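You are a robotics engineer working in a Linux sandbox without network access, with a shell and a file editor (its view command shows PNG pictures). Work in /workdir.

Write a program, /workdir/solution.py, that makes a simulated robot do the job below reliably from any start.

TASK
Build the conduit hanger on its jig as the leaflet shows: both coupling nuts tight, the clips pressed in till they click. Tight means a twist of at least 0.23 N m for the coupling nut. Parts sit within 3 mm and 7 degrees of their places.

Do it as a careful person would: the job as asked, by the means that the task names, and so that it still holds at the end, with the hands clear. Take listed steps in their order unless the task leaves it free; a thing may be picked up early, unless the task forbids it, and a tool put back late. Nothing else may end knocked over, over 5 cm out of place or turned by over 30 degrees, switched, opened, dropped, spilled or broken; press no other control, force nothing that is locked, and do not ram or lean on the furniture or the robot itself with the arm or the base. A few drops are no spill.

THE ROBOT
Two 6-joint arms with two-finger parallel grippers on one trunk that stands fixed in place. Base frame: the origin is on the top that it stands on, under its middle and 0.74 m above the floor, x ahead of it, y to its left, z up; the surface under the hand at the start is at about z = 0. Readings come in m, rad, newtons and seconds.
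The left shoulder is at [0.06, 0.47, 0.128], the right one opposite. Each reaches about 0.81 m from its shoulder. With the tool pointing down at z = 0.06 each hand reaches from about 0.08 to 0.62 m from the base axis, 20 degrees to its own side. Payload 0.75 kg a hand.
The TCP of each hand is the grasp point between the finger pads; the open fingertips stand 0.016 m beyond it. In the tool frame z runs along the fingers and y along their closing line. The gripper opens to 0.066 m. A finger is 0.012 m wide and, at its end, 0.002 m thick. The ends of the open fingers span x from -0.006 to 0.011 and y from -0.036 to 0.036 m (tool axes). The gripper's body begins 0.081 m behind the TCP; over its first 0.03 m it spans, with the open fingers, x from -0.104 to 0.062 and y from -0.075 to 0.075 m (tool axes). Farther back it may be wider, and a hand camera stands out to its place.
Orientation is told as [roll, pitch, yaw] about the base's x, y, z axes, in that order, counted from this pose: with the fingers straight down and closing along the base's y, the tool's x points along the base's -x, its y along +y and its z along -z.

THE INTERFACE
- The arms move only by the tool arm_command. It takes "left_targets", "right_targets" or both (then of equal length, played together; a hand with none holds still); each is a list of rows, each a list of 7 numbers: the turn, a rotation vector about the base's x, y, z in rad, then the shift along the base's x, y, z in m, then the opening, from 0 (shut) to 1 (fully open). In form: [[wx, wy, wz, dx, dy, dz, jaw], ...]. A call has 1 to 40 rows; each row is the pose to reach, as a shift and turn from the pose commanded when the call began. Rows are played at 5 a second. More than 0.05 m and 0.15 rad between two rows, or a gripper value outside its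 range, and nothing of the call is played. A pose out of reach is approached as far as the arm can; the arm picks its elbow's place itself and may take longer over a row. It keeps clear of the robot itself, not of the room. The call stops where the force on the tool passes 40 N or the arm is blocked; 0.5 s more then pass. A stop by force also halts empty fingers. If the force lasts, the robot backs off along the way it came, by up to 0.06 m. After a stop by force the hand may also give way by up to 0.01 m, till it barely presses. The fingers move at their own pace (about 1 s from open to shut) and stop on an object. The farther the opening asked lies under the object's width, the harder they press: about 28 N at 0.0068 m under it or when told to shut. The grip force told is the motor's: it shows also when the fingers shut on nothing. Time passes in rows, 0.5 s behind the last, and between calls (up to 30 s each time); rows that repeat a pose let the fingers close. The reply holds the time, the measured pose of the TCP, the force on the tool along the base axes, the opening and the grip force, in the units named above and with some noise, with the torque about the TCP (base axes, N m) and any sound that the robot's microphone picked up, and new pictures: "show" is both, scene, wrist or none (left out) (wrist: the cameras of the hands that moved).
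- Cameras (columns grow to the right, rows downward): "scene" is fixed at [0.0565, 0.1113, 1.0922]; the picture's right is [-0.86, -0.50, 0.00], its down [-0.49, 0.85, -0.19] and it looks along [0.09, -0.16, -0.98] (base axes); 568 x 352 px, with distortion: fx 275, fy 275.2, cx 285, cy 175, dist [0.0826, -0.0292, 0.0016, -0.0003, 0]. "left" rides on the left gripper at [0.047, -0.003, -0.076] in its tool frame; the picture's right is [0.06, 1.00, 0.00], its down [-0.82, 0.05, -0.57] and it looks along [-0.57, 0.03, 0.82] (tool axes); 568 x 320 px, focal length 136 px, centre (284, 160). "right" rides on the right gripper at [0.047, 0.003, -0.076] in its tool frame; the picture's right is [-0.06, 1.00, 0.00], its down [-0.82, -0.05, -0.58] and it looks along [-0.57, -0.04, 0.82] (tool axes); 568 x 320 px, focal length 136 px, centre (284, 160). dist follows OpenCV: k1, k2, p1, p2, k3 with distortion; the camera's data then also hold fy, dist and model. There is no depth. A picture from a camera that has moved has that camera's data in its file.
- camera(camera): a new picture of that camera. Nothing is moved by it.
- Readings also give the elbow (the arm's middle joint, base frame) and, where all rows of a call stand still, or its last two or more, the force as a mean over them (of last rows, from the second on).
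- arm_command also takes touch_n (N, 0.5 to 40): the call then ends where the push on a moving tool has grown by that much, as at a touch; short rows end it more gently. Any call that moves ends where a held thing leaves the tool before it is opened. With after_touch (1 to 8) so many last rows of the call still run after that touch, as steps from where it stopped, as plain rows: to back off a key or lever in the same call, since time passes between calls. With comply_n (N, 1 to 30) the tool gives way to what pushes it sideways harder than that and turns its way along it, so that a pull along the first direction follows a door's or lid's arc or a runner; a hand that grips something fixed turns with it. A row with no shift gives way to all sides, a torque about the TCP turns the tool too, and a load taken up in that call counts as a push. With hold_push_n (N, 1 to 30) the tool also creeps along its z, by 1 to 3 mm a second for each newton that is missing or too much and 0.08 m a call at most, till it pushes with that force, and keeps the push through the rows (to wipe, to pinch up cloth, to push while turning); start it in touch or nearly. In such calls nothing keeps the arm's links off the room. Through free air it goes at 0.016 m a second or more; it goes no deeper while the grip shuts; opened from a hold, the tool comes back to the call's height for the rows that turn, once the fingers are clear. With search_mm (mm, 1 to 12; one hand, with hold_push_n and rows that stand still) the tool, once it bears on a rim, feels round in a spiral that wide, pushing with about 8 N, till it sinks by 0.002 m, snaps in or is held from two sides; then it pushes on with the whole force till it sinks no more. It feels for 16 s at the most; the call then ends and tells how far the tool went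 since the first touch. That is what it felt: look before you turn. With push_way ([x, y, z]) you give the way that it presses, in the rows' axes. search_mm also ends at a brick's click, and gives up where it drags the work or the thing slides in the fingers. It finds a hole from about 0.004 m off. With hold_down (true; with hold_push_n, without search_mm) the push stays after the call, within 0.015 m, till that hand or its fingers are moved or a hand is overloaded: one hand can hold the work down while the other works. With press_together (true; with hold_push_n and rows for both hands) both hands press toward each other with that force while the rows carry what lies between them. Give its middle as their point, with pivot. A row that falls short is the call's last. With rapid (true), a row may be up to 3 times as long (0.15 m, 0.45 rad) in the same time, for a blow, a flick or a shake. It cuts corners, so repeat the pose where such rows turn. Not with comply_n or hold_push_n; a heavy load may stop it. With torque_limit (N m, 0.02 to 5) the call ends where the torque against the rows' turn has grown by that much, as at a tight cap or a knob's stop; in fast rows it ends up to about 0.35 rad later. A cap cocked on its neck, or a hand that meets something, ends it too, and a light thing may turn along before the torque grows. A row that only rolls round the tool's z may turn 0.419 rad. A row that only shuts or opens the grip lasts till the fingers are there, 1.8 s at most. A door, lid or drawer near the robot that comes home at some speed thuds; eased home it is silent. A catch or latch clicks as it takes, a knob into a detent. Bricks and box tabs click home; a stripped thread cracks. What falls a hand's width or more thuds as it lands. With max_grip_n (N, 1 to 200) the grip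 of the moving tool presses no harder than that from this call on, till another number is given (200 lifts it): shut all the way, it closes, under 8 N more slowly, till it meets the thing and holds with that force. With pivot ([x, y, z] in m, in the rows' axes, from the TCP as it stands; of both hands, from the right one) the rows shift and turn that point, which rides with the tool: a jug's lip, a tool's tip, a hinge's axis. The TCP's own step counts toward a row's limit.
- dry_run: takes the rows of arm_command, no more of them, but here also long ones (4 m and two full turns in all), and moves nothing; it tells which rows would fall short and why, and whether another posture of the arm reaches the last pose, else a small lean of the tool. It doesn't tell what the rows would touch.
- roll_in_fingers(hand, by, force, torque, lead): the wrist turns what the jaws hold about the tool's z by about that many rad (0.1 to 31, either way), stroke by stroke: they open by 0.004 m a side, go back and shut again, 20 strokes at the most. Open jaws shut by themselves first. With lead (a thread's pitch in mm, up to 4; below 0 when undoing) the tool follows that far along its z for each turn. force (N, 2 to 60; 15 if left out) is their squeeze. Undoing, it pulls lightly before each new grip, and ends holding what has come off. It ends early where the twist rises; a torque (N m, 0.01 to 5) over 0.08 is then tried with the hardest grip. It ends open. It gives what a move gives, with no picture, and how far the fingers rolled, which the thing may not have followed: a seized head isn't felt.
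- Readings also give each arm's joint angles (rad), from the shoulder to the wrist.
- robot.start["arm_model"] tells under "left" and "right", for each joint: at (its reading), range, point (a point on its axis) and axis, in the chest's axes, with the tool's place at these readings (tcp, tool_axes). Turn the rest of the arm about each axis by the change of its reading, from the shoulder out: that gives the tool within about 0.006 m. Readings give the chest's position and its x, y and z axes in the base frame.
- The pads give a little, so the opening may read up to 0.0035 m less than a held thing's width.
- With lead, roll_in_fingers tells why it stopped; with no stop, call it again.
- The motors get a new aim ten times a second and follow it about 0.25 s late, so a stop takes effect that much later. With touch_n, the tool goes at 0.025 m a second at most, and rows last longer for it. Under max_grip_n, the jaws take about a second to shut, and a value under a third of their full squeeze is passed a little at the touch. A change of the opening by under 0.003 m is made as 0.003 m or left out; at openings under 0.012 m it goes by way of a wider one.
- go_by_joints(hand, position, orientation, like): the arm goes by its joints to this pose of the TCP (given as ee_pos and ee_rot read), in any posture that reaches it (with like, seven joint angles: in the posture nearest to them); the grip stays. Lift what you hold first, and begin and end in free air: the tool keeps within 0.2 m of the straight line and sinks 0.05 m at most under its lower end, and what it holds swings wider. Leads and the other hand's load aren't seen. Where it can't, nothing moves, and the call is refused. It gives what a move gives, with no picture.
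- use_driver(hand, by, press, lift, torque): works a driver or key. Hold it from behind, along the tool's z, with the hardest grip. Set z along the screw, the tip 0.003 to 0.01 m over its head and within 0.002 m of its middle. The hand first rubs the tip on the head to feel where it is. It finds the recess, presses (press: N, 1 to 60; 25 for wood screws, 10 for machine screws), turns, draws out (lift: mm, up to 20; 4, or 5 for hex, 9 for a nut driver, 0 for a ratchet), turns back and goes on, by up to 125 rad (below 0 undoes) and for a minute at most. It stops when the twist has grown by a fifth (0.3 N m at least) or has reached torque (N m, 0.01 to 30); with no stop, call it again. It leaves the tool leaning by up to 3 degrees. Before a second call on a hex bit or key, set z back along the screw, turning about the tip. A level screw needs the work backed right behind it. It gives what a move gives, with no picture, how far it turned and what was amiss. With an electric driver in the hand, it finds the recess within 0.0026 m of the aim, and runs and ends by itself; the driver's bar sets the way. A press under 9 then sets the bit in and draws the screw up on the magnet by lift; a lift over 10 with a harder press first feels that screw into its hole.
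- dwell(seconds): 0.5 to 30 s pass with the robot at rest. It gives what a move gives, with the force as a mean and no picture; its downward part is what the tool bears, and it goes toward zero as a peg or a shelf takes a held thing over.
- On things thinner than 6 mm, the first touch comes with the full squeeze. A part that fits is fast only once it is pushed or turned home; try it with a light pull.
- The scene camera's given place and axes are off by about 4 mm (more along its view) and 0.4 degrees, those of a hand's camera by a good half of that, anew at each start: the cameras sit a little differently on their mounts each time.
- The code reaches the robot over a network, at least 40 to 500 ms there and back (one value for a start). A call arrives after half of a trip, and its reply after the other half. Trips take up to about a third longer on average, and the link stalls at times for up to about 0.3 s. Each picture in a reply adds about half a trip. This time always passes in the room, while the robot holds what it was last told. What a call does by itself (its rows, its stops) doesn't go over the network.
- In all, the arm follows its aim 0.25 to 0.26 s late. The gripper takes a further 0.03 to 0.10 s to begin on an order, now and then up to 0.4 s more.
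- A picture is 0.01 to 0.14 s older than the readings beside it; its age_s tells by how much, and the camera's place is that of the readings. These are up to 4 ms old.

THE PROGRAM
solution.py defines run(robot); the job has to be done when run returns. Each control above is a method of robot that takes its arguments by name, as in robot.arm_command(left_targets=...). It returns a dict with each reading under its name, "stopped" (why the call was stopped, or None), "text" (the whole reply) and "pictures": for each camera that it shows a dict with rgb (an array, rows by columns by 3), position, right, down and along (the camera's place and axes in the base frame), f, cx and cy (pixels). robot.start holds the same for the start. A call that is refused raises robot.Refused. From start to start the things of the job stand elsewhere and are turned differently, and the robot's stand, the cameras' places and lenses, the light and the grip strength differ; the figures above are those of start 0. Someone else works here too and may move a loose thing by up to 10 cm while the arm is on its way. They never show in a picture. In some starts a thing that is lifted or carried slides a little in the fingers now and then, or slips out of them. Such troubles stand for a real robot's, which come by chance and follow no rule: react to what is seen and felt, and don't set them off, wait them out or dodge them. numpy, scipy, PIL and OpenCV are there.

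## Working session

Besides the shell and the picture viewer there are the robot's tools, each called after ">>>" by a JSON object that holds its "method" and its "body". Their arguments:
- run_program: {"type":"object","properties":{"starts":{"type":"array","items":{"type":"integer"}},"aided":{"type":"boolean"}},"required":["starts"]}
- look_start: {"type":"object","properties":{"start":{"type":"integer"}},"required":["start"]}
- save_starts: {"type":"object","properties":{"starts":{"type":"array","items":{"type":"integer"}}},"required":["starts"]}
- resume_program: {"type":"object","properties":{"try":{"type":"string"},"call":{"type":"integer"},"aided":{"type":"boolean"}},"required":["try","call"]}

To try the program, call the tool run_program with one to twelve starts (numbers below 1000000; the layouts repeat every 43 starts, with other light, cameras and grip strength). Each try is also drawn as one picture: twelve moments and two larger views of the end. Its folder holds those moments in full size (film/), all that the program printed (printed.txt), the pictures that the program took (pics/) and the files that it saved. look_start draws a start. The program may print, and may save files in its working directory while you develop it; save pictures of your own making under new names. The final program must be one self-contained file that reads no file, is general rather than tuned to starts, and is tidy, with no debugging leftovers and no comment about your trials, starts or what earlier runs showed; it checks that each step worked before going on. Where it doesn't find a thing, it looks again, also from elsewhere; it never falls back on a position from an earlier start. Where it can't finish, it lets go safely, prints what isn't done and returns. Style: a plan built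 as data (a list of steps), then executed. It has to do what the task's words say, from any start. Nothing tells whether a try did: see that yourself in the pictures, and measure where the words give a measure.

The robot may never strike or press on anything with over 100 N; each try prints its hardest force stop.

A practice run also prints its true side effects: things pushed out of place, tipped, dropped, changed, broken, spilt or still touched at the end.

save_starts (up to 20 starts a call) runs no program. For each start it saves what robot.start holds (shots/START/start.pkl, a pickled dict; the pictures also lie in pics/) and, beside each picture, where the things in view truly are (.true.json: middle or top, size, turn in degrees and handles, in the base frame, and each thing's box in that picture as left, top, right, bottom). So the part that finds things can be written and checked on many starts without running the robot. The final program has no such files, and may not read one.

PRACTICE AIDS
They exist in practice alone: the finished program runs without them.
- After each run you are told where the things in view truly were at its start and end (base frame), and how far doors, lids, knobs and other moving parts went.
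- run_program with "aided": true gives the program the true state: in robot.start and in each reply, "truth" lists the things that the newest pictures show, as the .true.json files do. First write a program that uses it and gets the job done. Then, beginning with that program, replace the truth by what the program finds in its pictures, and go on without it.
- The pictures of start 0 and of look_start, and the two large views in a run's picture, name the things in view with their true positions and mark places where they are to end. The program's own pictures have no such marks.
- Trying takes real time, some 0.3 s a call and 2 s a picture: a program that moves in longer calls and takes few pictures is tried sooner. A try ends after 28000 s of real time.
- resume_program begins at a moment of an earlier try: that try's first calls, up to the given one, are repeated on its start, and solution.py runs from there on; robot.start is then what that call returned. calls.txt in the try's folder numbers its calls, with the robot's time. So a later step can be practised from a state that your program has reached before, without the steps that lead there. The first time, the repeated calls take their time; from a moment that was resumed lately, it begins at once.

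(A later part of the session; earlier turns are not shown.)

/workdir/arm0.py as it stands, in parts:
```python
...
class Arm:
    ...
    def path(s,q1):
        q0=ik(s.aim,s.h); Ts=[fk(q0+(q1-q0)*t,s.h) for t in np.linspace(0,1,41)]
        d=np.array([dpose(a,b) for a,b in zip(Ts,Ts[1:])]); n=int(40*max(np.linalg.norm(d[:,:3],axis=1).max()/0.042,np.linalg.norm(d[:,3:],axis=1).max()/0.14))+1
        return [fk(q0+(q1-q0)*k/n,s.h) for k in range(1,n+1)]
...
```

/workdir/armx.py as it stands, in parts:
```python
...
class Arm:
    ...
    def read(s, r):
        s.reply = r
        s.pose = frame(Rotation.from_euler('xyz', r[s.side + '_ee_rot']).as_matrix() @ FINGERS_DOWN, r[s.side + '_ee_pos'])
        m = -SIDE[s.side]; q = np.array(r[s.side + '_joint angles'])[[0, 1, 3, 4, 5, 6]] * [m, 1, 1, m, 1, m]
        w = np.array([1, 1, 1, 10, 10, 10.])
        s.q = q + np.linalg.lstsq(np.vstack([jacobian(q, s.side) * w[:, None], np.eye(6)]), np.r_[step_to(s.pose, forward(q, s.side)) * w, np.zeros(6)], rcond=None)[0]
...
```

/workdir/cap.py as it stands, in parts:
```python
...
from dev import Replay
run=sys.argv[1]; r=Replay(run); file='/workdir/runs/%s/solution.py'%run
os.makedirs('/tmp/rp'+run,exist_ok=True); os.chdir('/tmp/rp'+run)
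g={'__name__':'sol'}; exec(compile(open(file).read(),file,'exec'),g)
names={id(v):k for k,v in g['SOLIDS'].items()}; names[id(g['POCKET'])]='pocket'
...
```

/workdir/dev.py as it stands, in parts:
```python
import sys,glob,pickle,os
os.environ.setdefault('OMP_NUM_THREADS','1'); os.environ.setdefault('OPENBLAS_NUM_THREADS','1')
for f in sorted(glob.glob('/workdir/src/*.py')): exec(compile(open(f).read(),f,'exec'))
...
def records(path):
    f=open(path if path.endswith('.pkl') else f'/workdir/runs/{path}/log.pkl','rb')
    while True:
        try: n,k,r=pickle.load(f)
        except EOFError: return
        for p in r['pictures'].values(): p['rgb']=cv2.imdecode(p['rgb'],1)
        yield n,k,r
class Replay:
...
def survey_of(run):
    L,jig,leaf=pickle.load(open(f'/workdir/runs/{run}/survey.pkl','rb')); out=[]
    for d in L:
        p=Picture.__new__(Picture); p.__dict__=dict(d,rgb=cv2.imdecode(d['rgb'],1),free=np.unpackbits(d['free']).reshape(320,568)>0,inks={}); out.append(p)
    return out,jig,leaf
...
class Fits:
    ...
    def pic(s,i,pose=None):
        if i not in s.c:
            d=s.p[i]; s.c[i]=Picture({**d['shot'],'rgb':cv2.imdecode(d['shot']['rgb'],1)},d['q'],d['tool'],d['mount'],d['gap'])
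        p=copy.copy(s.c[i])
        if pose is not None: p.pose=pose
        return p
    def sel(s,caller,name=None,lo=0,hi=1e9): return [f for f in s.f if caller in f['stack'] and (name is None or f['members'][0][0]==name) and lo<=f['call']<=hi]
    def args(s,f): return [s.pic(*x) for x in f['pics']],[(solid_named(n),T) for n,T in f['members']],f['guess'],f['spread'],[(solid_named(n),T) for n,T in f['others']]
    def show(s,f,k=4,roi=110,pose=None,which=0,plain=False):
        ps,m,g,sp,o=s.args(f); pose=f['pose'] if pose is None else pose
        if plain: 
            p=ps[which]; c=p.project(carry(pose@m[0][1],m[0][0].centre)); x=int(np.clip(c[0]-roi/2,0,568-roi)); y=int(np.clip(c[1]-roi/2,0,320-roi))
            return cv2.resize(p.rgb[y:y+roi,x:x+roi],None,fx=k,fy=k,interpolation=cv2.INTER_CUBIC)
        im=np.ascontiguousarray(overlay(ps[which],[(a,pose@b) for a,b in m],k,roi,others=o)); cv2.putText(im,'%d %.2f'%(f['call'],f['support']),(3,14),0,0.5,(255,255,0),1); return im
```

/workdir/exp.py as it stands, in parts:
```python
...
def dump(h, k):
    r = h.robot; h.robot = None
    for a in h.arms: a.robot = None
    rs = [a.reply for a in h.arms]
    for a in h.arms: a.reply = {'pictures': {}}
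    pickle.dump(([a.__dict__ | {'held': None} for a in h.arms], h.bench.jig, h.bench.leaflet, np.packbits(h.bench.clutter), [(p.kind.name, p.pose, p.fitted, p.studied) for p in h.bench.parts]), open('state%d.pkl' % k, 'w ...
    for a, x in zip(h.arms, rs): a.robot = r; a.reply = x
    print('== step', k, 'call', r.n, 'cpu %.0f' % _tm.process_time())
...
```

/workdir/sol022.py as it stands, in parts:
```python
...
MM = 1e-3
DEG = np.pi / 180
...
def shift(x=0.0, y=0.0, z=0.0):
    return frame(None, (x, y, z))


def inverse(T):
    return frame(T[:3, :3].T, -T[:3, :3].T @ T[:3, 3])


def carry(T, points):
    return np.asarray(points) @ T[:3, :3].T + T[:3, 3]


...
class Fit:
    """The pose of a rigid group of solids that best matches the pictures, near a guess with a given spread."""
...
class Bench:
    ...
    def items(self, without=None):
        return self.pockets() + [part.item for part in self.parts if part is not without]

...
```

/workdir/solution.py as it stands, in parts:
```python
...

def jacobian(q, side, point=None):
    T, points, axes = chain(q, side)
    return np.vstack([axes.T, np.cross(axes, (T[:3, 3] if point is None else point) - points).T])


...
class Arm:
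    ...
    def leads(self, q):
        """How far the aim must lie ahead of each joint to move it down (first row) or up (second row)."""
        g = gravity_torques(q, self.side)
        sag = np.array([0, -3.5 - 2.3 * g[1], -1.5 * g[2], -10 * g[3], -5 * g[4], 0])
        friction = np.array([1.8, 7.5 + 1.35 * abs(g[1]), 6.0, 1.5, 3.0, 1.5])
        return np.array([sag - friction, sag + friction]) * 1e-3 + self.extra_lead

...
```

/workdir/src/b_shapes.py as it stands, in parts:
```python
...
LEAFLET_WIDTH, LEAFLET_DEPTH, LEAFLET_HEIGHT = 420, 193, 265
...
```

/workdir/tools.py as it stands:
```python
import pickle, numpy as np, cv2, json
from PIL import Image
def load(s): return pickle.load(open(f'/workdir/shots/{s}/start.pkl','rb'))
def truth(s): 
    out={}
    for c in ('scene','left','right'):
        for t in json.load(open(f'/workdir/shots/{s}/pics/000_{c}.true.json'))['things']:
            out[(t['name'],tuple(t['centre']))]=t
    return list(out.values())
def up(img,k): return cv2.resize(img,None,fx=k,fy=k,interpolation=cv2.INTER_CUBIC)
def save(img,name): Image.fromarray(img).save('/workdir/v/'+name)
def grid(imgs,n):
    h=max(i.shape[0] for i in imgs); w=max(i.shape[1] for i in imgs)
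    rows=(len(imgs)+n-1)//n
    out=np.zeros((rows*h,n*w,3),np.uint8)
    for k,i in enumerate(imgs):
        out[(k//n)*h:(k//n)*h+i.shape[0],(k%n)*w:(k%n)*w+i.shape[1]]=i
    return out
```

View /workdir/v/a.png

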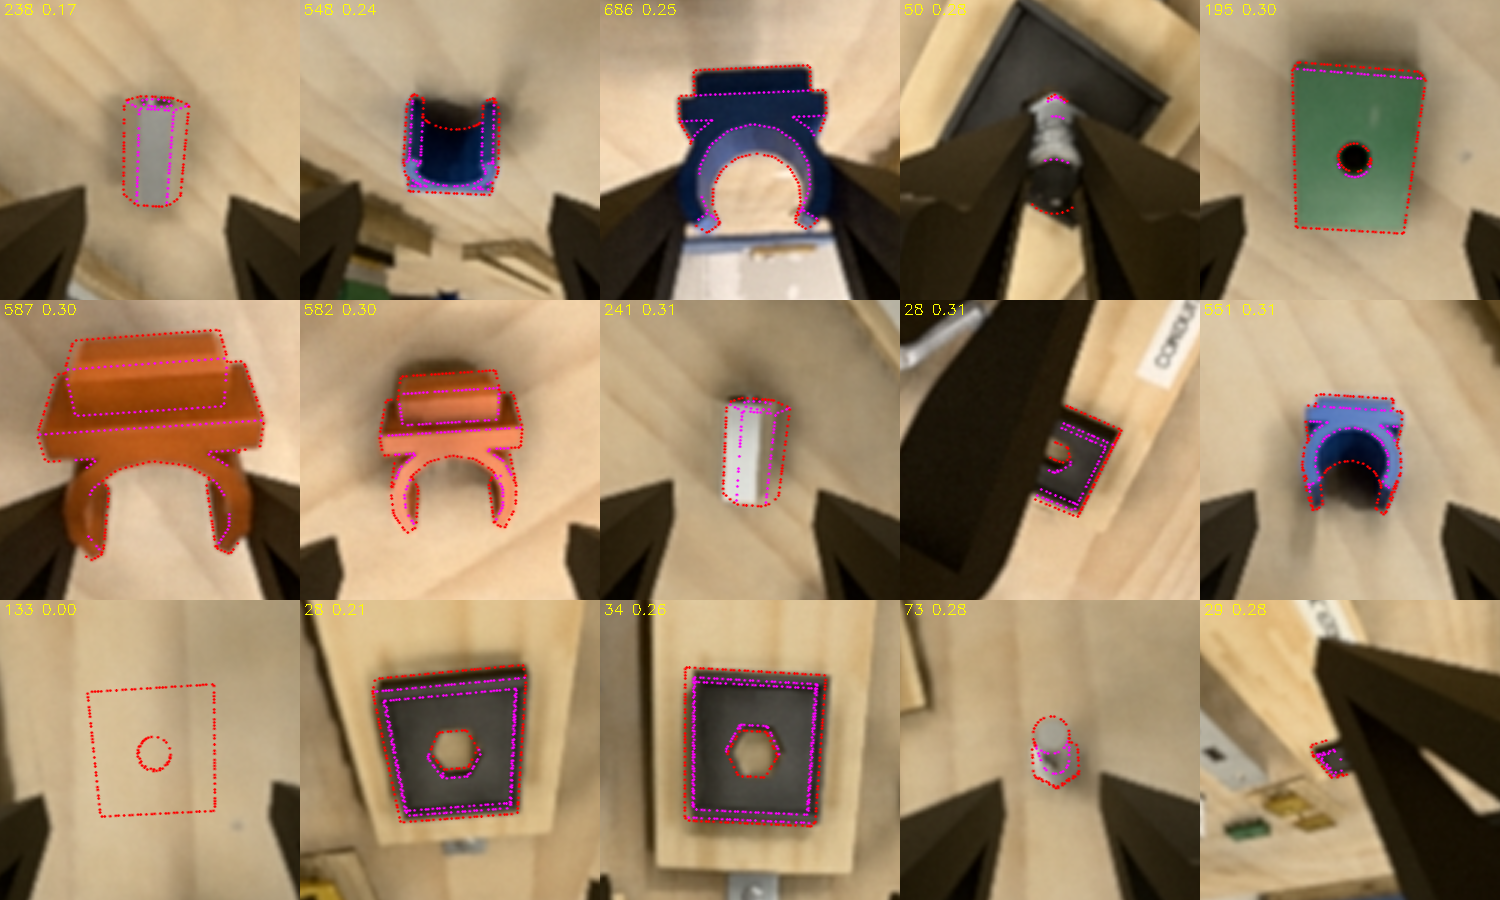

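```bash
cd /workdir; for s in 0 3 8; do grep -h "back " runs/022_start$s/printed.txt | cut -c1-260; echo; done; sed -n '/== step 7/,/== step 8/p' runs/022_start3/printed.txt | grep "\[5" | cut -c1-900; ls v | head -50
```

```text
h0.2 g16.1 0.17/16.1 0.22/16.1 0.29/16.1 0.28/16.1 0.31/16.4 0.34/16.4 0.40/16.4 0.38/16.4 0.39/16.4 0.39/16.8 back -0.06/16.4
h0.5 g16.4 0.36/16.4 0.39/16.4 0.39/16.8 back 0.06/16.4
h0.7 h0.4 g16.1 0.11/16.1 0.28/16.1 0.30/16.1 0.35/16.4 0.31/16.4 0.30/16.8 0.32/16.8 0.38/17.1 back 0.07/16.4
h0.6 g16.4 0.38/16.8 0.35/16.8 0.30/17.1 0.31/17.1 0.35/17.5 back 0.04/17.1

h2.1 h0.9 g16.4 0.06/16.4 0.26/16.1 0.32/16.4 0.33/16.4 0.30/16.8 0.36/16.8 0.34/17.1 back 0.08/16.8
h0.8 g16.8 0.27/16.8 0.27/17.1 0.27/17.5 0.29/17.5 0.27/17.8 back 0.02/17.8
h0.8 g17.8 0.21/17.8 0.22/17.8 0.23/18.2 0.19/18.2 0.20/18.5 0.19/18.5 0.12/18.5 0.19/18.5 0.14/18.5 0.14/18.5 0.15/18.5 0.09/18.5 0.05/18.5 0.07/18.5 0.08/18.2 0.03/18.2 0.01/17.8 0.01/17.8 -0.06/17.5 -0.02/17.1 -0.12/16.8 0.01/16.4 0.09/16.4 0.14/16.1 0.25/1
h2.0 h1.1 g16.4 0.03/16.4 0.09/16.1 0.25/16.1 0.28/16.4 0.28/16.8 0.36/16.8 0.33/17.1 back -0.00/16.4
h1.6 h0.6 g16.4 0.30/16.4 0.27/16.4 0.28/16.8 0.34/16.8 0.30/17.1 0.35/17.5 back 0.04/17.1

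h3.3 h1.7 h1.5 h1.8 h0.7 g16.6 0.16/16.2 0.31/16.2 0.31/16.2 0.32/16.6 0.41/16.6 0.38/16.6 back 0.04/16.6
h1.4 h2.3 h1.2 g16.6 0.34/16.6 0.32/16.6 0.35/16.9 0.30/17.3 0.30/17.3 0.32/17.6 back 0.07/17.6
h4.1 h1.1 h2.4 h1.7 h1.5 h1.3 g16.2 0.11/16.2 0.23/16.2 0.27/16.2 0.28/16.2 0.27/16.6 0.30/16.6 0.31/16.9 0.26/17.3 back 0.07/17.3
h1.6 h2.1 h2.4 h1.8 h0.1 g17.3 0.25/17.3 0.23/17.6 0.24/17.6 0.26/18.0 0.22/18.0 0.24/18.4 back -0.01/18.4
h1.3 h1.0 g18.4 0.24/18.4 0.22/18.4 0.20/18.4 0.22/18.4 0.17/18.7 0.11/18.7 0.12/18.7 0.11/18.4 0.12/18.4 0.01/18.4 0.06/18.4 0.02/18.4 0.03/18.0 -0.02/17.6 -0.00/17.6 -0.06/17.3 -0.05/17.3 -0.09/16.9 -0.14/16.6 -0.06/16.2 0.12/16.2 0.24/16.2 0.34/16.6 0.38/16

[5.2 -0.00 5] h0.3 g16.1 [10.5 0.04 7] h1.0 g16.1 [15.7 0.01 5] h1.4 h0.5 g16.1 [20.9 0.02 7] h0.9 g16.1 [26.2 0.04 6] h0.8 g16.1 [31.4 0.05 5] h0.2 g16.1 {#312 stopped in row 15 (left hand): the torque grew by the amount asked; the commanded pose is now the measured one} [35.1 -0.21 0] 
a.png
b.png
c.png
c0.png
c10.png
c3.png
c30.png
c5.png
c8.png
clips.png
d.png
o.png
```

```bash
cd /workdir; cat > t32.py <<'EOF'
from dev import *
pics,jig,leaf=survey_of('022_start0')
# best view of the leaflet's front face
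W=LEAFLET_WIDTH*MM/2; D=LEAFLET_DEPTH*MM/2; H=LEAFLET_HEIGHT*MM
C=carry(leaf,[[0,W,H],[0,-W,H],[-D,-W,0],[-D,W,0]])
F=Fits('022_start0'); best=[]
for i,d in F.p.items():
    T=d['tool']@d['mount']; P=carry(inverse(T),C)
    if (P[:,2]>0.02).all():
        u=P[:,:2]/P[:,2:]*136+[284,160]; v=np.clip(u,0,[568,320]); best.append((cv2.contourArea(np.float32(v)),i,u))
best.sort(key=lambda b:-b[0]); ims=[]
for a,i,u in best[:4]:
    M=cv2.getPerspectiveTransform(np.float32(u),np.float32([[0,0],[700,0],[700,470],[0,470]])); ims.append(cv2.warpPerspective(F.pic(i).rgb,M,(700,470),flags=cv2.INTER_CUBIC))
save(grid(ims,2),'a.png')
EOF
python t32.py
```

```text
(no output)
```

View /workdir/v/a.png

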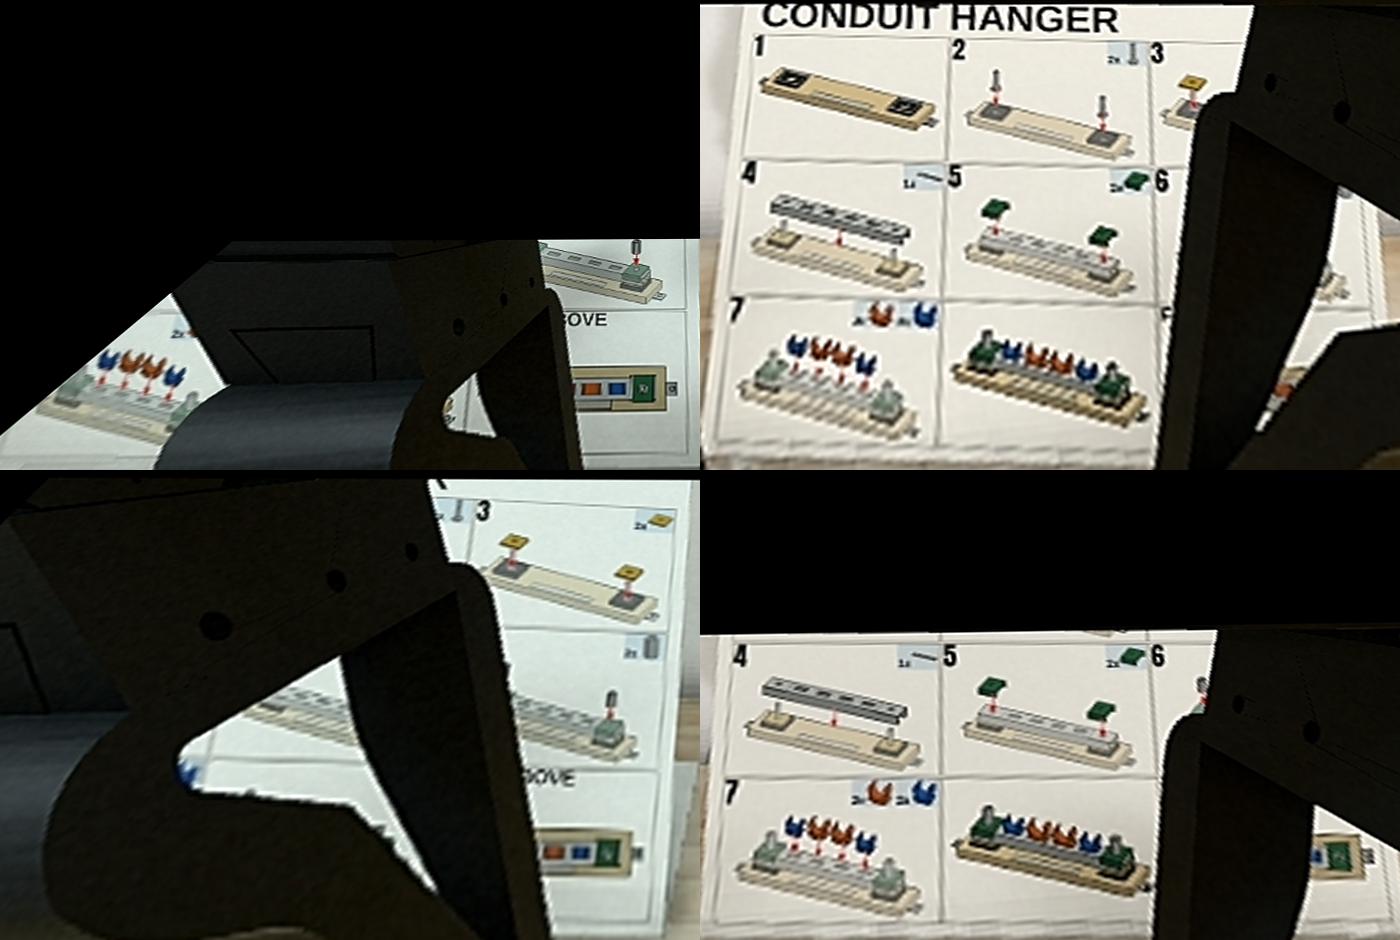

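```bash
cd /workdir; cat > t33.py <<'EOF'
from dev import *
ims=[]
for run in ('022_start0','022_start3','022_start8'):
    F=Fits(run); L=[f for f in F.sel('sight_seat','coupling nut') if 'see_held' in f['stack']]
    for a,b in zip(L[::2],L[1::2]):
        tool=F.p[a['pics'][0][0]]['tool']; s=''
        for f in (a,b):
            g=inverse(tool)@f['pose']; s+=' | %.2f %d tilt %s mid %s'%(f['support'],f['count'],(g[:2,2]/DEG).round(1),(carry(g,[0,0,.015])*1e3).round(1))
        print(run,a['call'],s)
        if run[-1]=='8' and 364<a['call']<420: ims+=[F.show(a,4,76,plain=True),F.show(a,4,76),F.show(b,4,76)]
save(grid(ims[:12],6),'a.png')
# supports of absent parts: shift the guess of each 'take' by 3..8 cm
rng=np.random.default_rng(0); res=collections.defaultdict(list)
for run in ('022_start0','022_start3','022_start8','022_start5'):
    F=Fits(run)
    for f in F.f:
        if f['stack'][:2]==['refit','take']:
            ps,m,g,sp,o=F.args(f)
            for _ in range(2):
                a=rng.uniform(0,6.3); r=rng.uniform(.025,.05); fit=Fit(ps,m,shift(r*np.cos(a),r*np.sin(a))@g,sp,o); res[f['members'][0][0]].append(fit.support)
for k,v in res.items(): print(k,np.percentile(v,[50,80,90,100]).round(2),len(v))
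EOF
python t33.py
```

```text
022_start0 221  | 0.65 75 tilt [-0.3 -0. ] mid [ 0.3 -0.  18. ] | 0.65 70 tilt [-0.1 -0.3] mid [ 0.6 -0.  17.6]
022_start0 222  | 0.65 74 tilt [-0.4  0. ] mid [ 0.6 -0.  17.7] | 0.63 70 tilt [-0.7  1.1] mid [ 1.  -0.3 17.2]
022_start0 324  | 0.61 76 tilt [0.5 0.1] mid [-0.8  0.2 18.9] | 0.60 74 tilt [-0.2  0.1] mid [-0.2  0.2 18.3]
022_start0 325  | 0.62 75 tilt [0.7 0. ] mid [-0.8  0.3 18.9] | 0.57 78 tilt [-0.6 -1.8] mid [ 0.2  0.7 17.9]
022_start3 261  | 0.75 69 tilt [0.  0.1] mid [ 0.8  0.1 17.9] | 0.73 80 tilt [0.1 0.3] mid [ 0.9  0.1 17.7]
022_start3 262  | 0.58 67 tilt [-0.3  0.3] mid [ 0.9  0.  17.7] | 0.60 67 tilt [-0.2  1.2] mid [ 1.1 -0.  17.5]
022_start3 403  | 0.52 75 tilt [-0.  0.] mid [-1.1  0.  18.8] | 0.53 75 tilt [-0.1  0.5] mid [-1.3 -0.  19.3]
022_start3 404  | 0.47 74 tilt [-2.6  0.2] mid [-0.  -0.  18.2] | 0.44 76 tilt [-3.   1.5] mid [ 0.5 -0.3 17.4]
022_start8 274  | 0.45 77 tilt [-0.2 -0.1] mid [ 0.2 -0.2 19.1] | 0.49 75 tilt [-4.   0.1] mid [ 2.  -0.4 17.6]
022_start8 275  | 0.68 74 tilt [-0.5 -0.2] mid [ 0.1 -0.4 19.3] | 0.69 75 tilt [-0.6 -0.3] mid [ 0.  -0.3 19.5]
022_start8 386  | 0.41 77 tilt [-1.3  0.3] mid [ 0.7 -0.  20. ] | 0.49 78 tilt [-2.2  1.7] mid [ 0.  -0.2 21.4]
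022_start8 387  | 0.40 80 tilt [-5.6  1.6] mid [ 1.6 -0.2 20.5] | 0.42 80 tilt [-5.7  1.9] mid [ 2.1 -0.3 19.4]
022_start8 398  | 0.51 78 tilt [-1.9 -0.1] mid [ 0.6  0.1 18.2] | 0.49 78 tilt [-3.2 -0.5] mid [ 1.7  0.3 16.8]
022_start8 399  | 0.44 76 tilt [-0.6 -0. ] mid [ 0.4  0.2 17.9] | 0.46 77 tilt [-0.6  0. ] mid [ 0.6  0.4 17.6]
bolt [0.02 0.04 0.05 0.06] 18
square washer [0.03 0.06 0.07 0.14] 18
strut [0.17 0.23 0.46 0.7 ] 6
saddle washer [0.02 0.06 0.08 0.18] 28
coupling nut [0.03 0.04 0.06 0.17] 32
small clip [0.02 0.05 0.07 0.11] 32
large clip [0.03 0.06 0.08 0.13] 30
```

View /workdir/v/a.png

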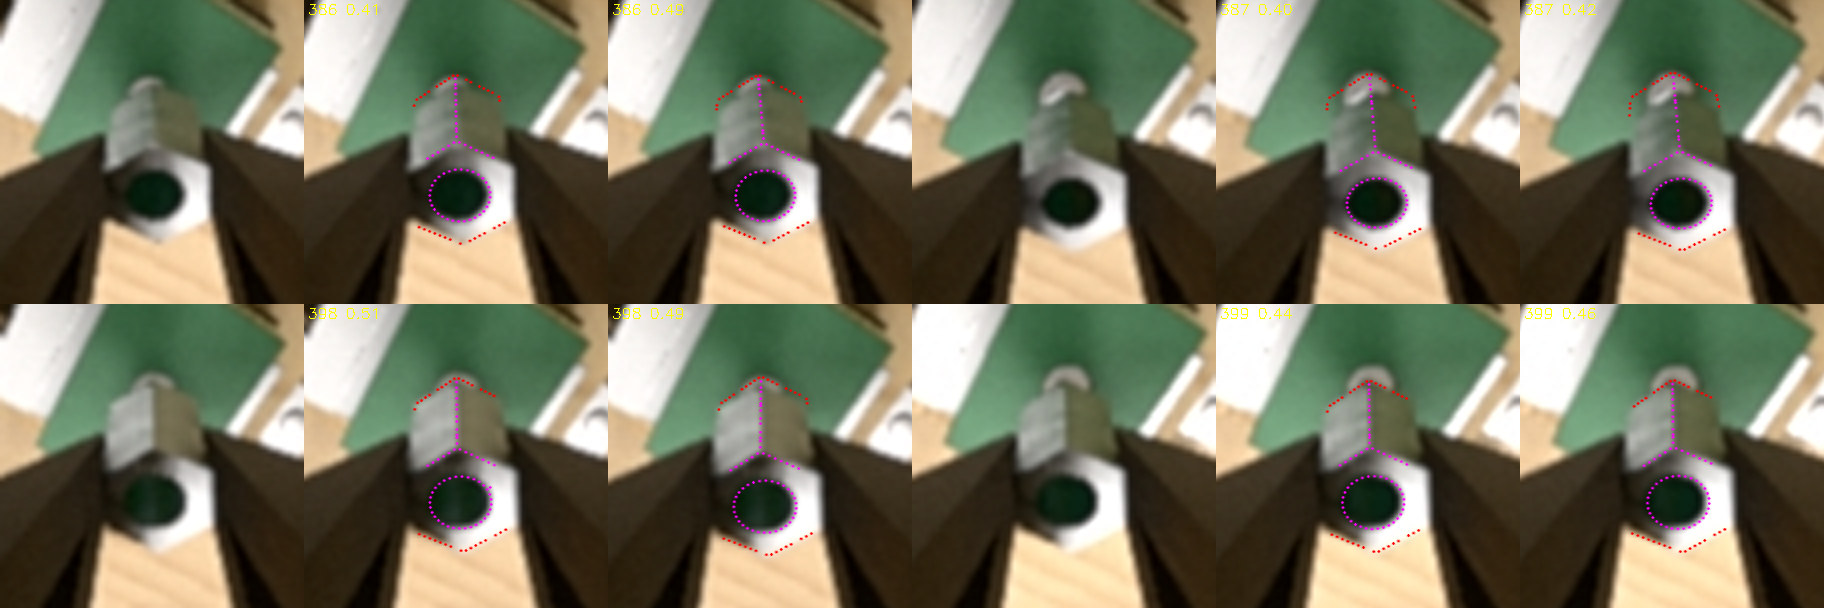

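```bash
cd /workdir; python - <<'EOF'
from dev import *
for i,(n,k,r) in enumerate(records('022_start0')):
    if i in (636,):
        print(list(r.keys())); print(r['text'][:900]); print(r.get('heard'),r.get('sound'))
    if i>640: break
EOF
grep -h "lower" runs/022_start*/printed.txt | sed 's/.*lower/lower/' | awk '{print $2}' | sort -n | tr '\n' ' '; for s in 0 3 5 8; do sed -n '/== step 0/,/== step 2/p' runs/022_start$s/printed.txt | grep -E "lower|sits"; done | cut -c1-150
```

```text
['stopped', 'text', 'time_s', 'left_ee_pos', 'left_ee_rot', 'left_wrist_force', 'left_mean force', 'left_wrist_torque', 'left_finger_gap', 'left_gripper_force', 'left_joint angles', 'left_elbow', 'right_ee_pos', 'right_ee_rot', 'right_wrist_force', 'right_mean force', 'right_wrist_torque', 'right_finger_gap', 'right_gripper_force', 'right_joint angles', 'right_elbow', "left joints allow a turn about the tool's z of", 'chest position', 'chest axes', 'heard', 'truth', 'pictures']
time_s: 1542.6
left_ee_pos: [0.2824, 0.0236, 0.0683]
left_ee_rot: [0.014, -0.099, -1.611]
left_wrist_force: [-5.4, 7.2, 20.3]
left_mean force: [-2.68, 4.16, 19.05]
left_wrist_torque: [0.41, 0.15, 0.04]
left_finger_gap: 0.0213
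left_gripper_force: 27.9
left_joint angles: [1.094, 0.499, 0.0, 1.398, 0.04, 1.154, -0.531]
left_elbow: [0.1499, 0.296, 0.3631]
right_ee_pos: [0.2772, -0.4965, 0.2238]
right_ee_rot: [0.014, -0.052, 0.012]
right_wrist_force: [-0.9, -0.7, -0.3]
right_mean force: [-0.28, 0.13, -0.25]
right_wrist_torque: [-0.03, -0.02, -0.01]
right_finger_gap: 0.0353
right_gripper_force: 0.0
right_joint angles: [-0.141, -0.497, 0.0, 2.058, 0.021, 1.534, -0.155]
right_elbow: [-0.03, -0.457, 0.42]
left joints allow a turn about the tool's z of: [2.443, -3.491]
chest position: [-0.0, -0.0001, 0.1281]
chest axes: [[1.0, 0.0, 0.0002], [0.0, 1.0, 0.0], [-0.0002, 0.0, 1.0]]
heard: snap
snap None
-3.5 -2.9 -2.5 -2.4 -1.8 -1.8 -1.8 -1.7 -1.7 -1.6 -1.5 -1.4 -1.4 -1.3 -1.2 -1.2 -1.2 -1.1 -1.1 -1.1 -1.1 -0.9 -0.9 -0.8 -0.7 -0.7 -0.7 -0.6 -0.5 -0.4 -0.4 -0.4 -0.4 -0.4 -0.3 -0.3 -0.3 -0.2 -0.2 -0.2 -0.2 -0.1 -0.1 -0.1 -0.0 -0.0 0.1 0.3 0.3 0.4 0.5 0.5 0.5 0.5 0.6 0.7 0.7 0.7 0.8 0.9 1.0 1.1 1.2 1.4 1.5 1.9 2.1 2.2 2.3 2.6 2.6 2.7 2.7 3.3 3.3 3.5 3.8 4.4 4.5 4.7 4.9 5.4 5.4 5.4 5.6 5.6 5.6 5.6 5.9 6.0 6.0 6.0 6.2 6.5 6.7 6.7 7.5 h0.9 h0.3 lower 0.9 aimed -0.8 push 2>10 [-0.3 -1.8 -0.2]
  sits 0.74 0.84 56 [4.7 22 -20 -0.4 0.2 -0.1]
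h1.3 h1.6 h1.3 h0.7 h0.8 h0.5 lower 3.3 aimed -0.9 push 2>10 [1.5 0.4 -0.3]
  sits 0.69 0.74 51 [3.8 1.6 -8.4 0.1 0.3 -0.1]
h2.6 h0.6 lower 1.0 aimed -2.4 push 2>10 [-1.7 0.8 -1.4]
  sits 0.73 0.71 65 [-4.1 2.0 6.2 -0.3 0.3 -0.0]
h0.6 h1.5 h0.2 lower 2.6 aimed -1.2 push 0>10 [1.2 0.4 -1.2]
  sits 0.71 0.76 60 [-19 5.4 -0.9 0.3 -0.6 -0.3]
h0.8 h1.5 h0.4 h1.1 h0.4 lower 2.7 aimed 0.2 push 0>8 [-3.3 -0.4 -0.5]
  sits 0.52 0.60 56 [11 6.5 -41 -0.0 -0.1 0.9]
h0.8 h0.7 lower 3.5 aimed 2.0 push 2>8 [0.7 -0.1 0.0]
  sits 0.63 0.61 61 [-0.2 1.7 -1.3 -0.0 -0.0 -0.0]
h1.2 h1.2 h1.1 h2.6 h2.5 h0.7 lower -0.5 aimed -3.6 push 2>9 [4.4 0.3 -0.5]
  sits 0.67 0.78 61 [9.2 7.7 7.9 -0.3 0.5 2.5]
h1.3 h1.9 h2.0 h1.5 h1.5 h1.4 lower 6.0 aimed 0.2 push 0>7 [1.8 -0.2 -0.5]
h2.7 h2.9 h4.1 h0.5 h3.3 h1.1 lower 4.4 aimed 0.9 push 1>8 [2.4 1.3 -0.5]
h1.4 h3.5 h2.4 h1.2 h2.1 h1.0 lower 2.3 aimed -5.3 push 1>10 [2.0 2.6 -4.3]
  sits 0.57 0.63 66 [-14 -1.8 -16 -0.2 0.7 1.7]
```

```bash
cd /workdir; cat > t34.py <<'EOF'
import sys,os,io,contextlib
os.environ['OMP_NUM_THREADS']='1'
import numpy as np,pickle
from dev import Replay
run=sys.argv[1]; r=Replay(run); file='/workdir/runs/%s/solution.py'%run
os.makedirs('/tmp/rp'+run,exist_ok=True); os.chdir('/tmp/rp'+run)
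g={'__name__':'sol'}; exec(compile(open(file).read(),file,'exec'),g)
A=g['Arm']; fo=A.follow; out=[]
def follow(s,path,rest=3,learn=True,**o):
    q0=s.q.copy(); a0=s.aim.copy(); e=s.extra_lead.copy(); L=s.leads(path[-1]); d=fo(s,path,rest,learn,**o)
    out.append(dict(call=r.n,who=sys._getframe(2).f_code.co_name,side=s.side,q0=q0,a0=a0,path=np.array(path),q=s.q.copy(),aim=s.aim.copy(),extra=e,leads=L,rest=rest,J=g['jacobian'](s.q,s.side))); return d
A.follow=follow
try:
    with contextlib.redirect_stdout(io.StringIO()): g['run'](r)
except BaseException as e: print('ENDED',repr(e))
pickle.dump(out,open('/workdir/runs/%s/moves.pkl'%run,'wb'))
EOF
python t34.py 022_start8 & python t34.py 022_start0; wait; cat > t35.py <<'EOF'
import pickle,numpy as np,sys
np.set_printoptions(linewidth=220,formatter={'float':lambda x:'%5.1f'%x})
M=pickle.load(open('/workdir/runs/%s/moves.pkl'%sys.argv[1],'rb'))
for m in M:
    if int(sys.argv[2])<=m['call']<=int(sys.argv[3]) and m['who']=='hover':
        p=m['path']; k=np.argmax([abs(x-p[-1]).max() for x in p])
        print(m['call'],m['side'][0],'dq',(p[-1]-p[-3])*1e3,'miss',(p[-1]-m['q'])*1e3,'defl',(m['aim']-m['q'])*1e3,'xyz',(m['J']@(p[-1]-m['q']))[3:]*1e3)
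EOF
python t35.py 022_start8 41 125
```

```text
51 l dq [  0.0  10.6   9.8   0.1 -20.4  -0.5] miss [  1.3   2.2  -6.4   1.8   6.0  -0.8] defl [ -2.7  -2.9  -4.2  -1.3   1.1  -3.0] xyz [  1.2  -0.2   0.9]
52 l dq [  0.0  10.6   9.8   0.1 -20.4  -0.5] miss [ -1.9  -1.2   5.9   1.8  -4.2   1.1] defl [  0.1  -5.2   3.5   0.8  -5.7  -1.3] xyz [ -0.9   0.6  -1.1]
53 l dq [  0.0  10.6   9.8   0.1 -20.4  -0.5] miss [  2.4  -1.3  -2.7  -0.2   2.0   1.0] defl [ -1.7  -5.7  -1.0  -0.6  -1.4  -1.1] xyz [  1.0   0.0   1.2]
54 l dq [  0.0  10.6   9.8   0.1 -20.4  -0.5] miss [ -3.7   2.0  -7.8   0.5   1.7  -1.5] defl [ -1.7  -2.9  -7.3  -0.2  -1.0  -3.4] xyz [  0.3  -2.5   1.1]
55 l dq [  0.0  10.6   9.8   0.1 -20.4  -0.5] miss [  5.5   3.8  -0.7  -1.7   7.2  -0.3] defl [  0.8  -0.2  -6.2  -2.2   4.9  -2.6] xyz [  0.5   2.1  -0.9]
56 l dq [  0.0  10.6   9.8   0.1 -20.4  -0.5] miss [ -1.4  -0.4  -0.9   5.5   2.2   0.9] defl [  1.3  -2.0  -6.6   3.0   4.4  -1.5] xyz [  0.4   0.4   0.4]
73 l dq [  0.0   4.7  14.9   0.3 -19.6  -1.0] miss [  2.6  -7.5   6.0  -1.8  -1.2   2.1] defl [  1.2  -3.0 -15.3   0.4   4.6  -0.7] xyz [  0.9   1.1   2.5]
74 l dq [  0.0   4.7  14.9   0.3 -19.6  -1.0] miss [ -2.5  -1.8   7.8   0.6  -3.0   0.5] defl [  1.0  -3.4  -9.3   1.0   2.4  -1.6] xyz [ -1.7   0.5  -1.4]
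75 l dq [  0.0   4.7  14.9   0.3 -19.6  -1.0] miss [ -3.0  -2.9   7.5  -0.5  -9.8  -0.4] defl [ -3.9  -5.2  -3.6   1.2  -5.5  -2.4] xyz [ -1.6  -1.0  -0.5]
76 l dq [  0.0   4.7  14.9   0.3 -19.6  -1.0] miss [ -2.4  -3.7  -2.5  -0.1   2.8  -5.1] defl [ -5.2  -7.7  -8.0   0.5   0.2  -7.2] xyz [ -1.2  -0.8   2.9]
77 l dq [  0.0   4.7  14.9   0.3 -19.6  -1.0] miss [  0.9  -2.1  -3.8   0.8  11.2  -3.7] defl [ -3.3  -8.5 -10.4   1.3   9.6  -8.2] xyz [  0.2   1.3   2.1]
78 l dq [  0.0   4.7  14.9   0.3 -19.6  -1.0] miss [  0.9  -2.4  -0.5  -0.8  -4.5   3.1] defl [  0.8  -9.8  -9.1   0.8   2.3  -2.7] xyz [  0.8  -0.9   1.7]
83 l dq [  0.0   5.3  14.0   0.5 -19.2  -1.4] miss [  5.7  -6.9  -0.4  -5.1  -3.7   8.7] defl [  2.0 -11.7 -10.5  -3.6   0.2   4.6] xyz [  2.6  -0.3   4.3]
84 l dq [  0.0   5.3  14.0   0.5 -19.2  -1.4] miss [ -0.1  -6.9  21.7   2.6 -11.3   2.8] defl [  3.7 -17.2  11.6   1.5  -8.9   4.1] xyz [ -0.6   2.6  -2.8]
85 l dq [ -0.0   5.3  14.0   0.5 -19.2  -1.4] miss [ -0.6   7.6 -28.4   1.8  14.3  -4.4] defl [  3.1  -8.2 -19.5   1.5   8.3  -2.1] xyz [  1.4  -3.6   4.6]
86 l dq [ -0.0   5.3  14.0   0.5 -19.2  -1.4] miss [ -0.9   7.9  -6.2   2.2   2.0  -4.2] defl [ -0.1  -1.7 -22.5   2.5   7.4  -3.8] xyz [  0.1  -0.7  -2.6]
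87 l dq [  0.0   5.3  14.0   0.5 -19.2  -1.4] miss [ -1.3  -3.8  16.7   2.5  -4.4  -5.2] defl [ -0.7  -7.0  -4.1   3.5   1.6  -6.5] xyz [ -1.4   2.6  -3.2]
88 l dq [ -0.0   5.3  14.0   0.5 -19.2  -1.4] miss [ -1.2  -3.9  -4.2  -1.2   4.4   2.5] defl [ -1.1  -9.6 -10.5   0.7   8.3  -1.2] xyz [ -0.7  -0.7   3.5]
92 l dq [  0.0   5.7  13.3   0.3 -19.0  -0.8] miss [ -0.5  -5.3   6.6  -0.3 -11.7  -1.1] defl [  2.5 -16.7  12.3  -2.5 -15.4  -2.9] xyz [  0.0  -1.0   1.4]
93 l dq [  0.0   5.7  13.3   0.3 -19.0  -0.8] miss [  0.9   5.5 -20.1   2.2   8.5  -1.0] defl [  0.4  -9.9  -9.7  -0.1  -4.0  -3.0] xyz [  2.0  -2.6   3.3]
94 l dq [  0.0   5.7  13.3   0.3 -19.0  -0.8] miss [ -4.3   4.5  -1.9   1.4  -3.5  -0.0] defl [ -1.3  -6.7  -9.0   1.6 -10.3  -2.3] xyz [ -1.8  -1.7  -1.8]
95 l dq [  0.0   5.7  13.3   0.3 -19.0  -0.8] miss [ -2.2   3.7  -1.4   1.7   3.1  -5.1] defl [ -4.7  -4.4  -9.2   2.3  -5.1  -7.4] xyz [ -1.1   0.1  -1.8]
96 l dq [  0.0   5.7  13.3   0.3 -19.0  -0.8] miss [  2.5   3.6  -4.1   0.9   8.7  -2.1] defl [ -1.1  -2.2 -12.4   2.0   1.6  -6.7] xyz [  1.2   1.4  -1.1]
97 l dq [  0.0   5.7  13.3   0.3 -19.0  -0.8] miss [  0.7  -2.7   6.4   2.6  -5.3   0.7] defl [  0.8  -6.2  -4.3   3.9  -6.5  -4.6] xyz [  0.6   0.7  -0.3]
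116 l dq [  0.0   9.8  12.5  -0.1 -22.3   0.3] miss [  0.8  -2.4  -3.5   0.2   6.0   1.1] defl [ -3.6  -7.4  -4.4   1.1   4.4  -3.3] xyz [  0.3   0.2   1.8]
```

```bash
cd /workdir; python t34.py 022_start3 & python t34.py 022_start5; wait; cat > t36.py <<'EOF'
import pickle,numpy as np,sys
np.set_printoptions(linewidth=220,formatter={'float':lambda x:'%5.2f'%x})
for run in (0,3,5,8):
  M=pickle.load(open('/workdir/runs/022_start%d/moves.pkl'%run,'rb'))
  for side in ('left','right'):
    P=[(a,b) for a,b in zip(M,M[1:]) if a['who']==b['who']=='hover' and a['side']==side and b['call']==a['call']+1 and abs(a['path'][-1]-b['path'][-1]).max()<1e-9]
    if len(P)<5: continue
    da=np.array([b['aim']-a['aim'] for a,b in P])*1e3; dq=np.array([b['q']-a['q'] for a,b in P])*1e3
    H=[m for m in M if m['who']=='hover' and m['side']==side]; d=np.array([m['aim']-m['q']-(m['leads']-m['extra'])[1] for m in H])*1e3
    e=np.array([(m['J']@(m['path'][-1]-m['q']))[3:] for m in H])*1e3
    print(run,side,len(P),'slope',(da*dq).sum(0)/(da*da).sum(0),'noise',(dq-da).std(0)/1.41,'xyz rms',np.sqrt((e**2).mean(0)))
    print('        defl-model mean',d.mean(0),'sd',d.std(0))
EOF
python t36.py
```

```text
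0 left 31 slope [ 0.40  1.16  1.45  1.28  1.78  1.11] noise [ 1.57  2.39  4.05  1.74  4.01  2.15] xyz rms [ 0.58  0.62  2.16]
        defl-model mean [-2.80 -4.12 -2.00 -1.88 -4.63 -3.03] sd [ 1.83  4.05  4.07  3.60  3.96  4.41]
0 right 18 slope [ 0.31  1.49  1.94  0.91  2.82  0.84] noise [ 1.56  1.33  3.45  1.35  4.14  2.67] xyz rms [ 0.51  0.66  1.74]
        defl-model mean [-2.53 -1.67 -3.37 -2.63 -4.24 -2.06] sd [ 1.85  2.98  4.28  3.22  3.57  4.17]
3 left 14 slope [ 0.43  1.22  1.41  1.22  2.15  0.90] noise [ 1.71  1.75  4.50  2.82  3.27  3.46] xyz rms [ 0.74  0.77  2.08]
        defl-model mean [-1.10 -1.19 -6.23 -0.99 -3.76 -0.75] sd [ 2.31  5.18  5.14  4.06  3.87  4.53]
3 right 17 slope [ 0.44  1.82  1.14  0.84  1.95  0.88] noise [ 2.28  1.79  3.92  2.62  3.35  2.82] xyz rms [ 0.76  0.88  1.15]
        defl-model mean [-0.21 -1.45 -3.05 -2.02 -6.25  0.42] sd [ 2.98  2.54  4.15  3.22  3.32  3.74]
5 left 6 slope [ 0.57  1.60  1.76  0.48  1.93  2.56] noise [ 1.90  1.80  4.02  1.90  4.84  2.02] xyz rms [ 0.88  0.55  1.10]
        defl-model mean [-3.42  0.58 -3.81 -1.63 -4.43 -4.03] sd [ 2.70  2.07  3.10  2.73  4.25  4.23]
8 left 43 slope [ 0.83  0.85  1.37  0.94  1.82  1.15] noise [ 1.72  2.52  6.60  1.47  4.82  2.21] xyz rms [ 1.10  1.20  1.96]
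        defl-model mean [-1.28 -0.52 -6.81 -1.74 -2.73 -2.19] sd [ 3.03  5.85  6.55  3.71  4.94  4.53]
8 right 27 slope [ 0.66  1.13  1.33  1.45  1.68  0.89] noise [ 2.07  2.38  3.97  1.88  3.23  2.04] xyz rms [ 0.94  1.28  2.08]
        defl-model mean [-0.68 -2.17 -3.09 -1.43 -1.59  0.51] sd [ 2.51  4.33  6.90  2.49  4.42  3.41]
```

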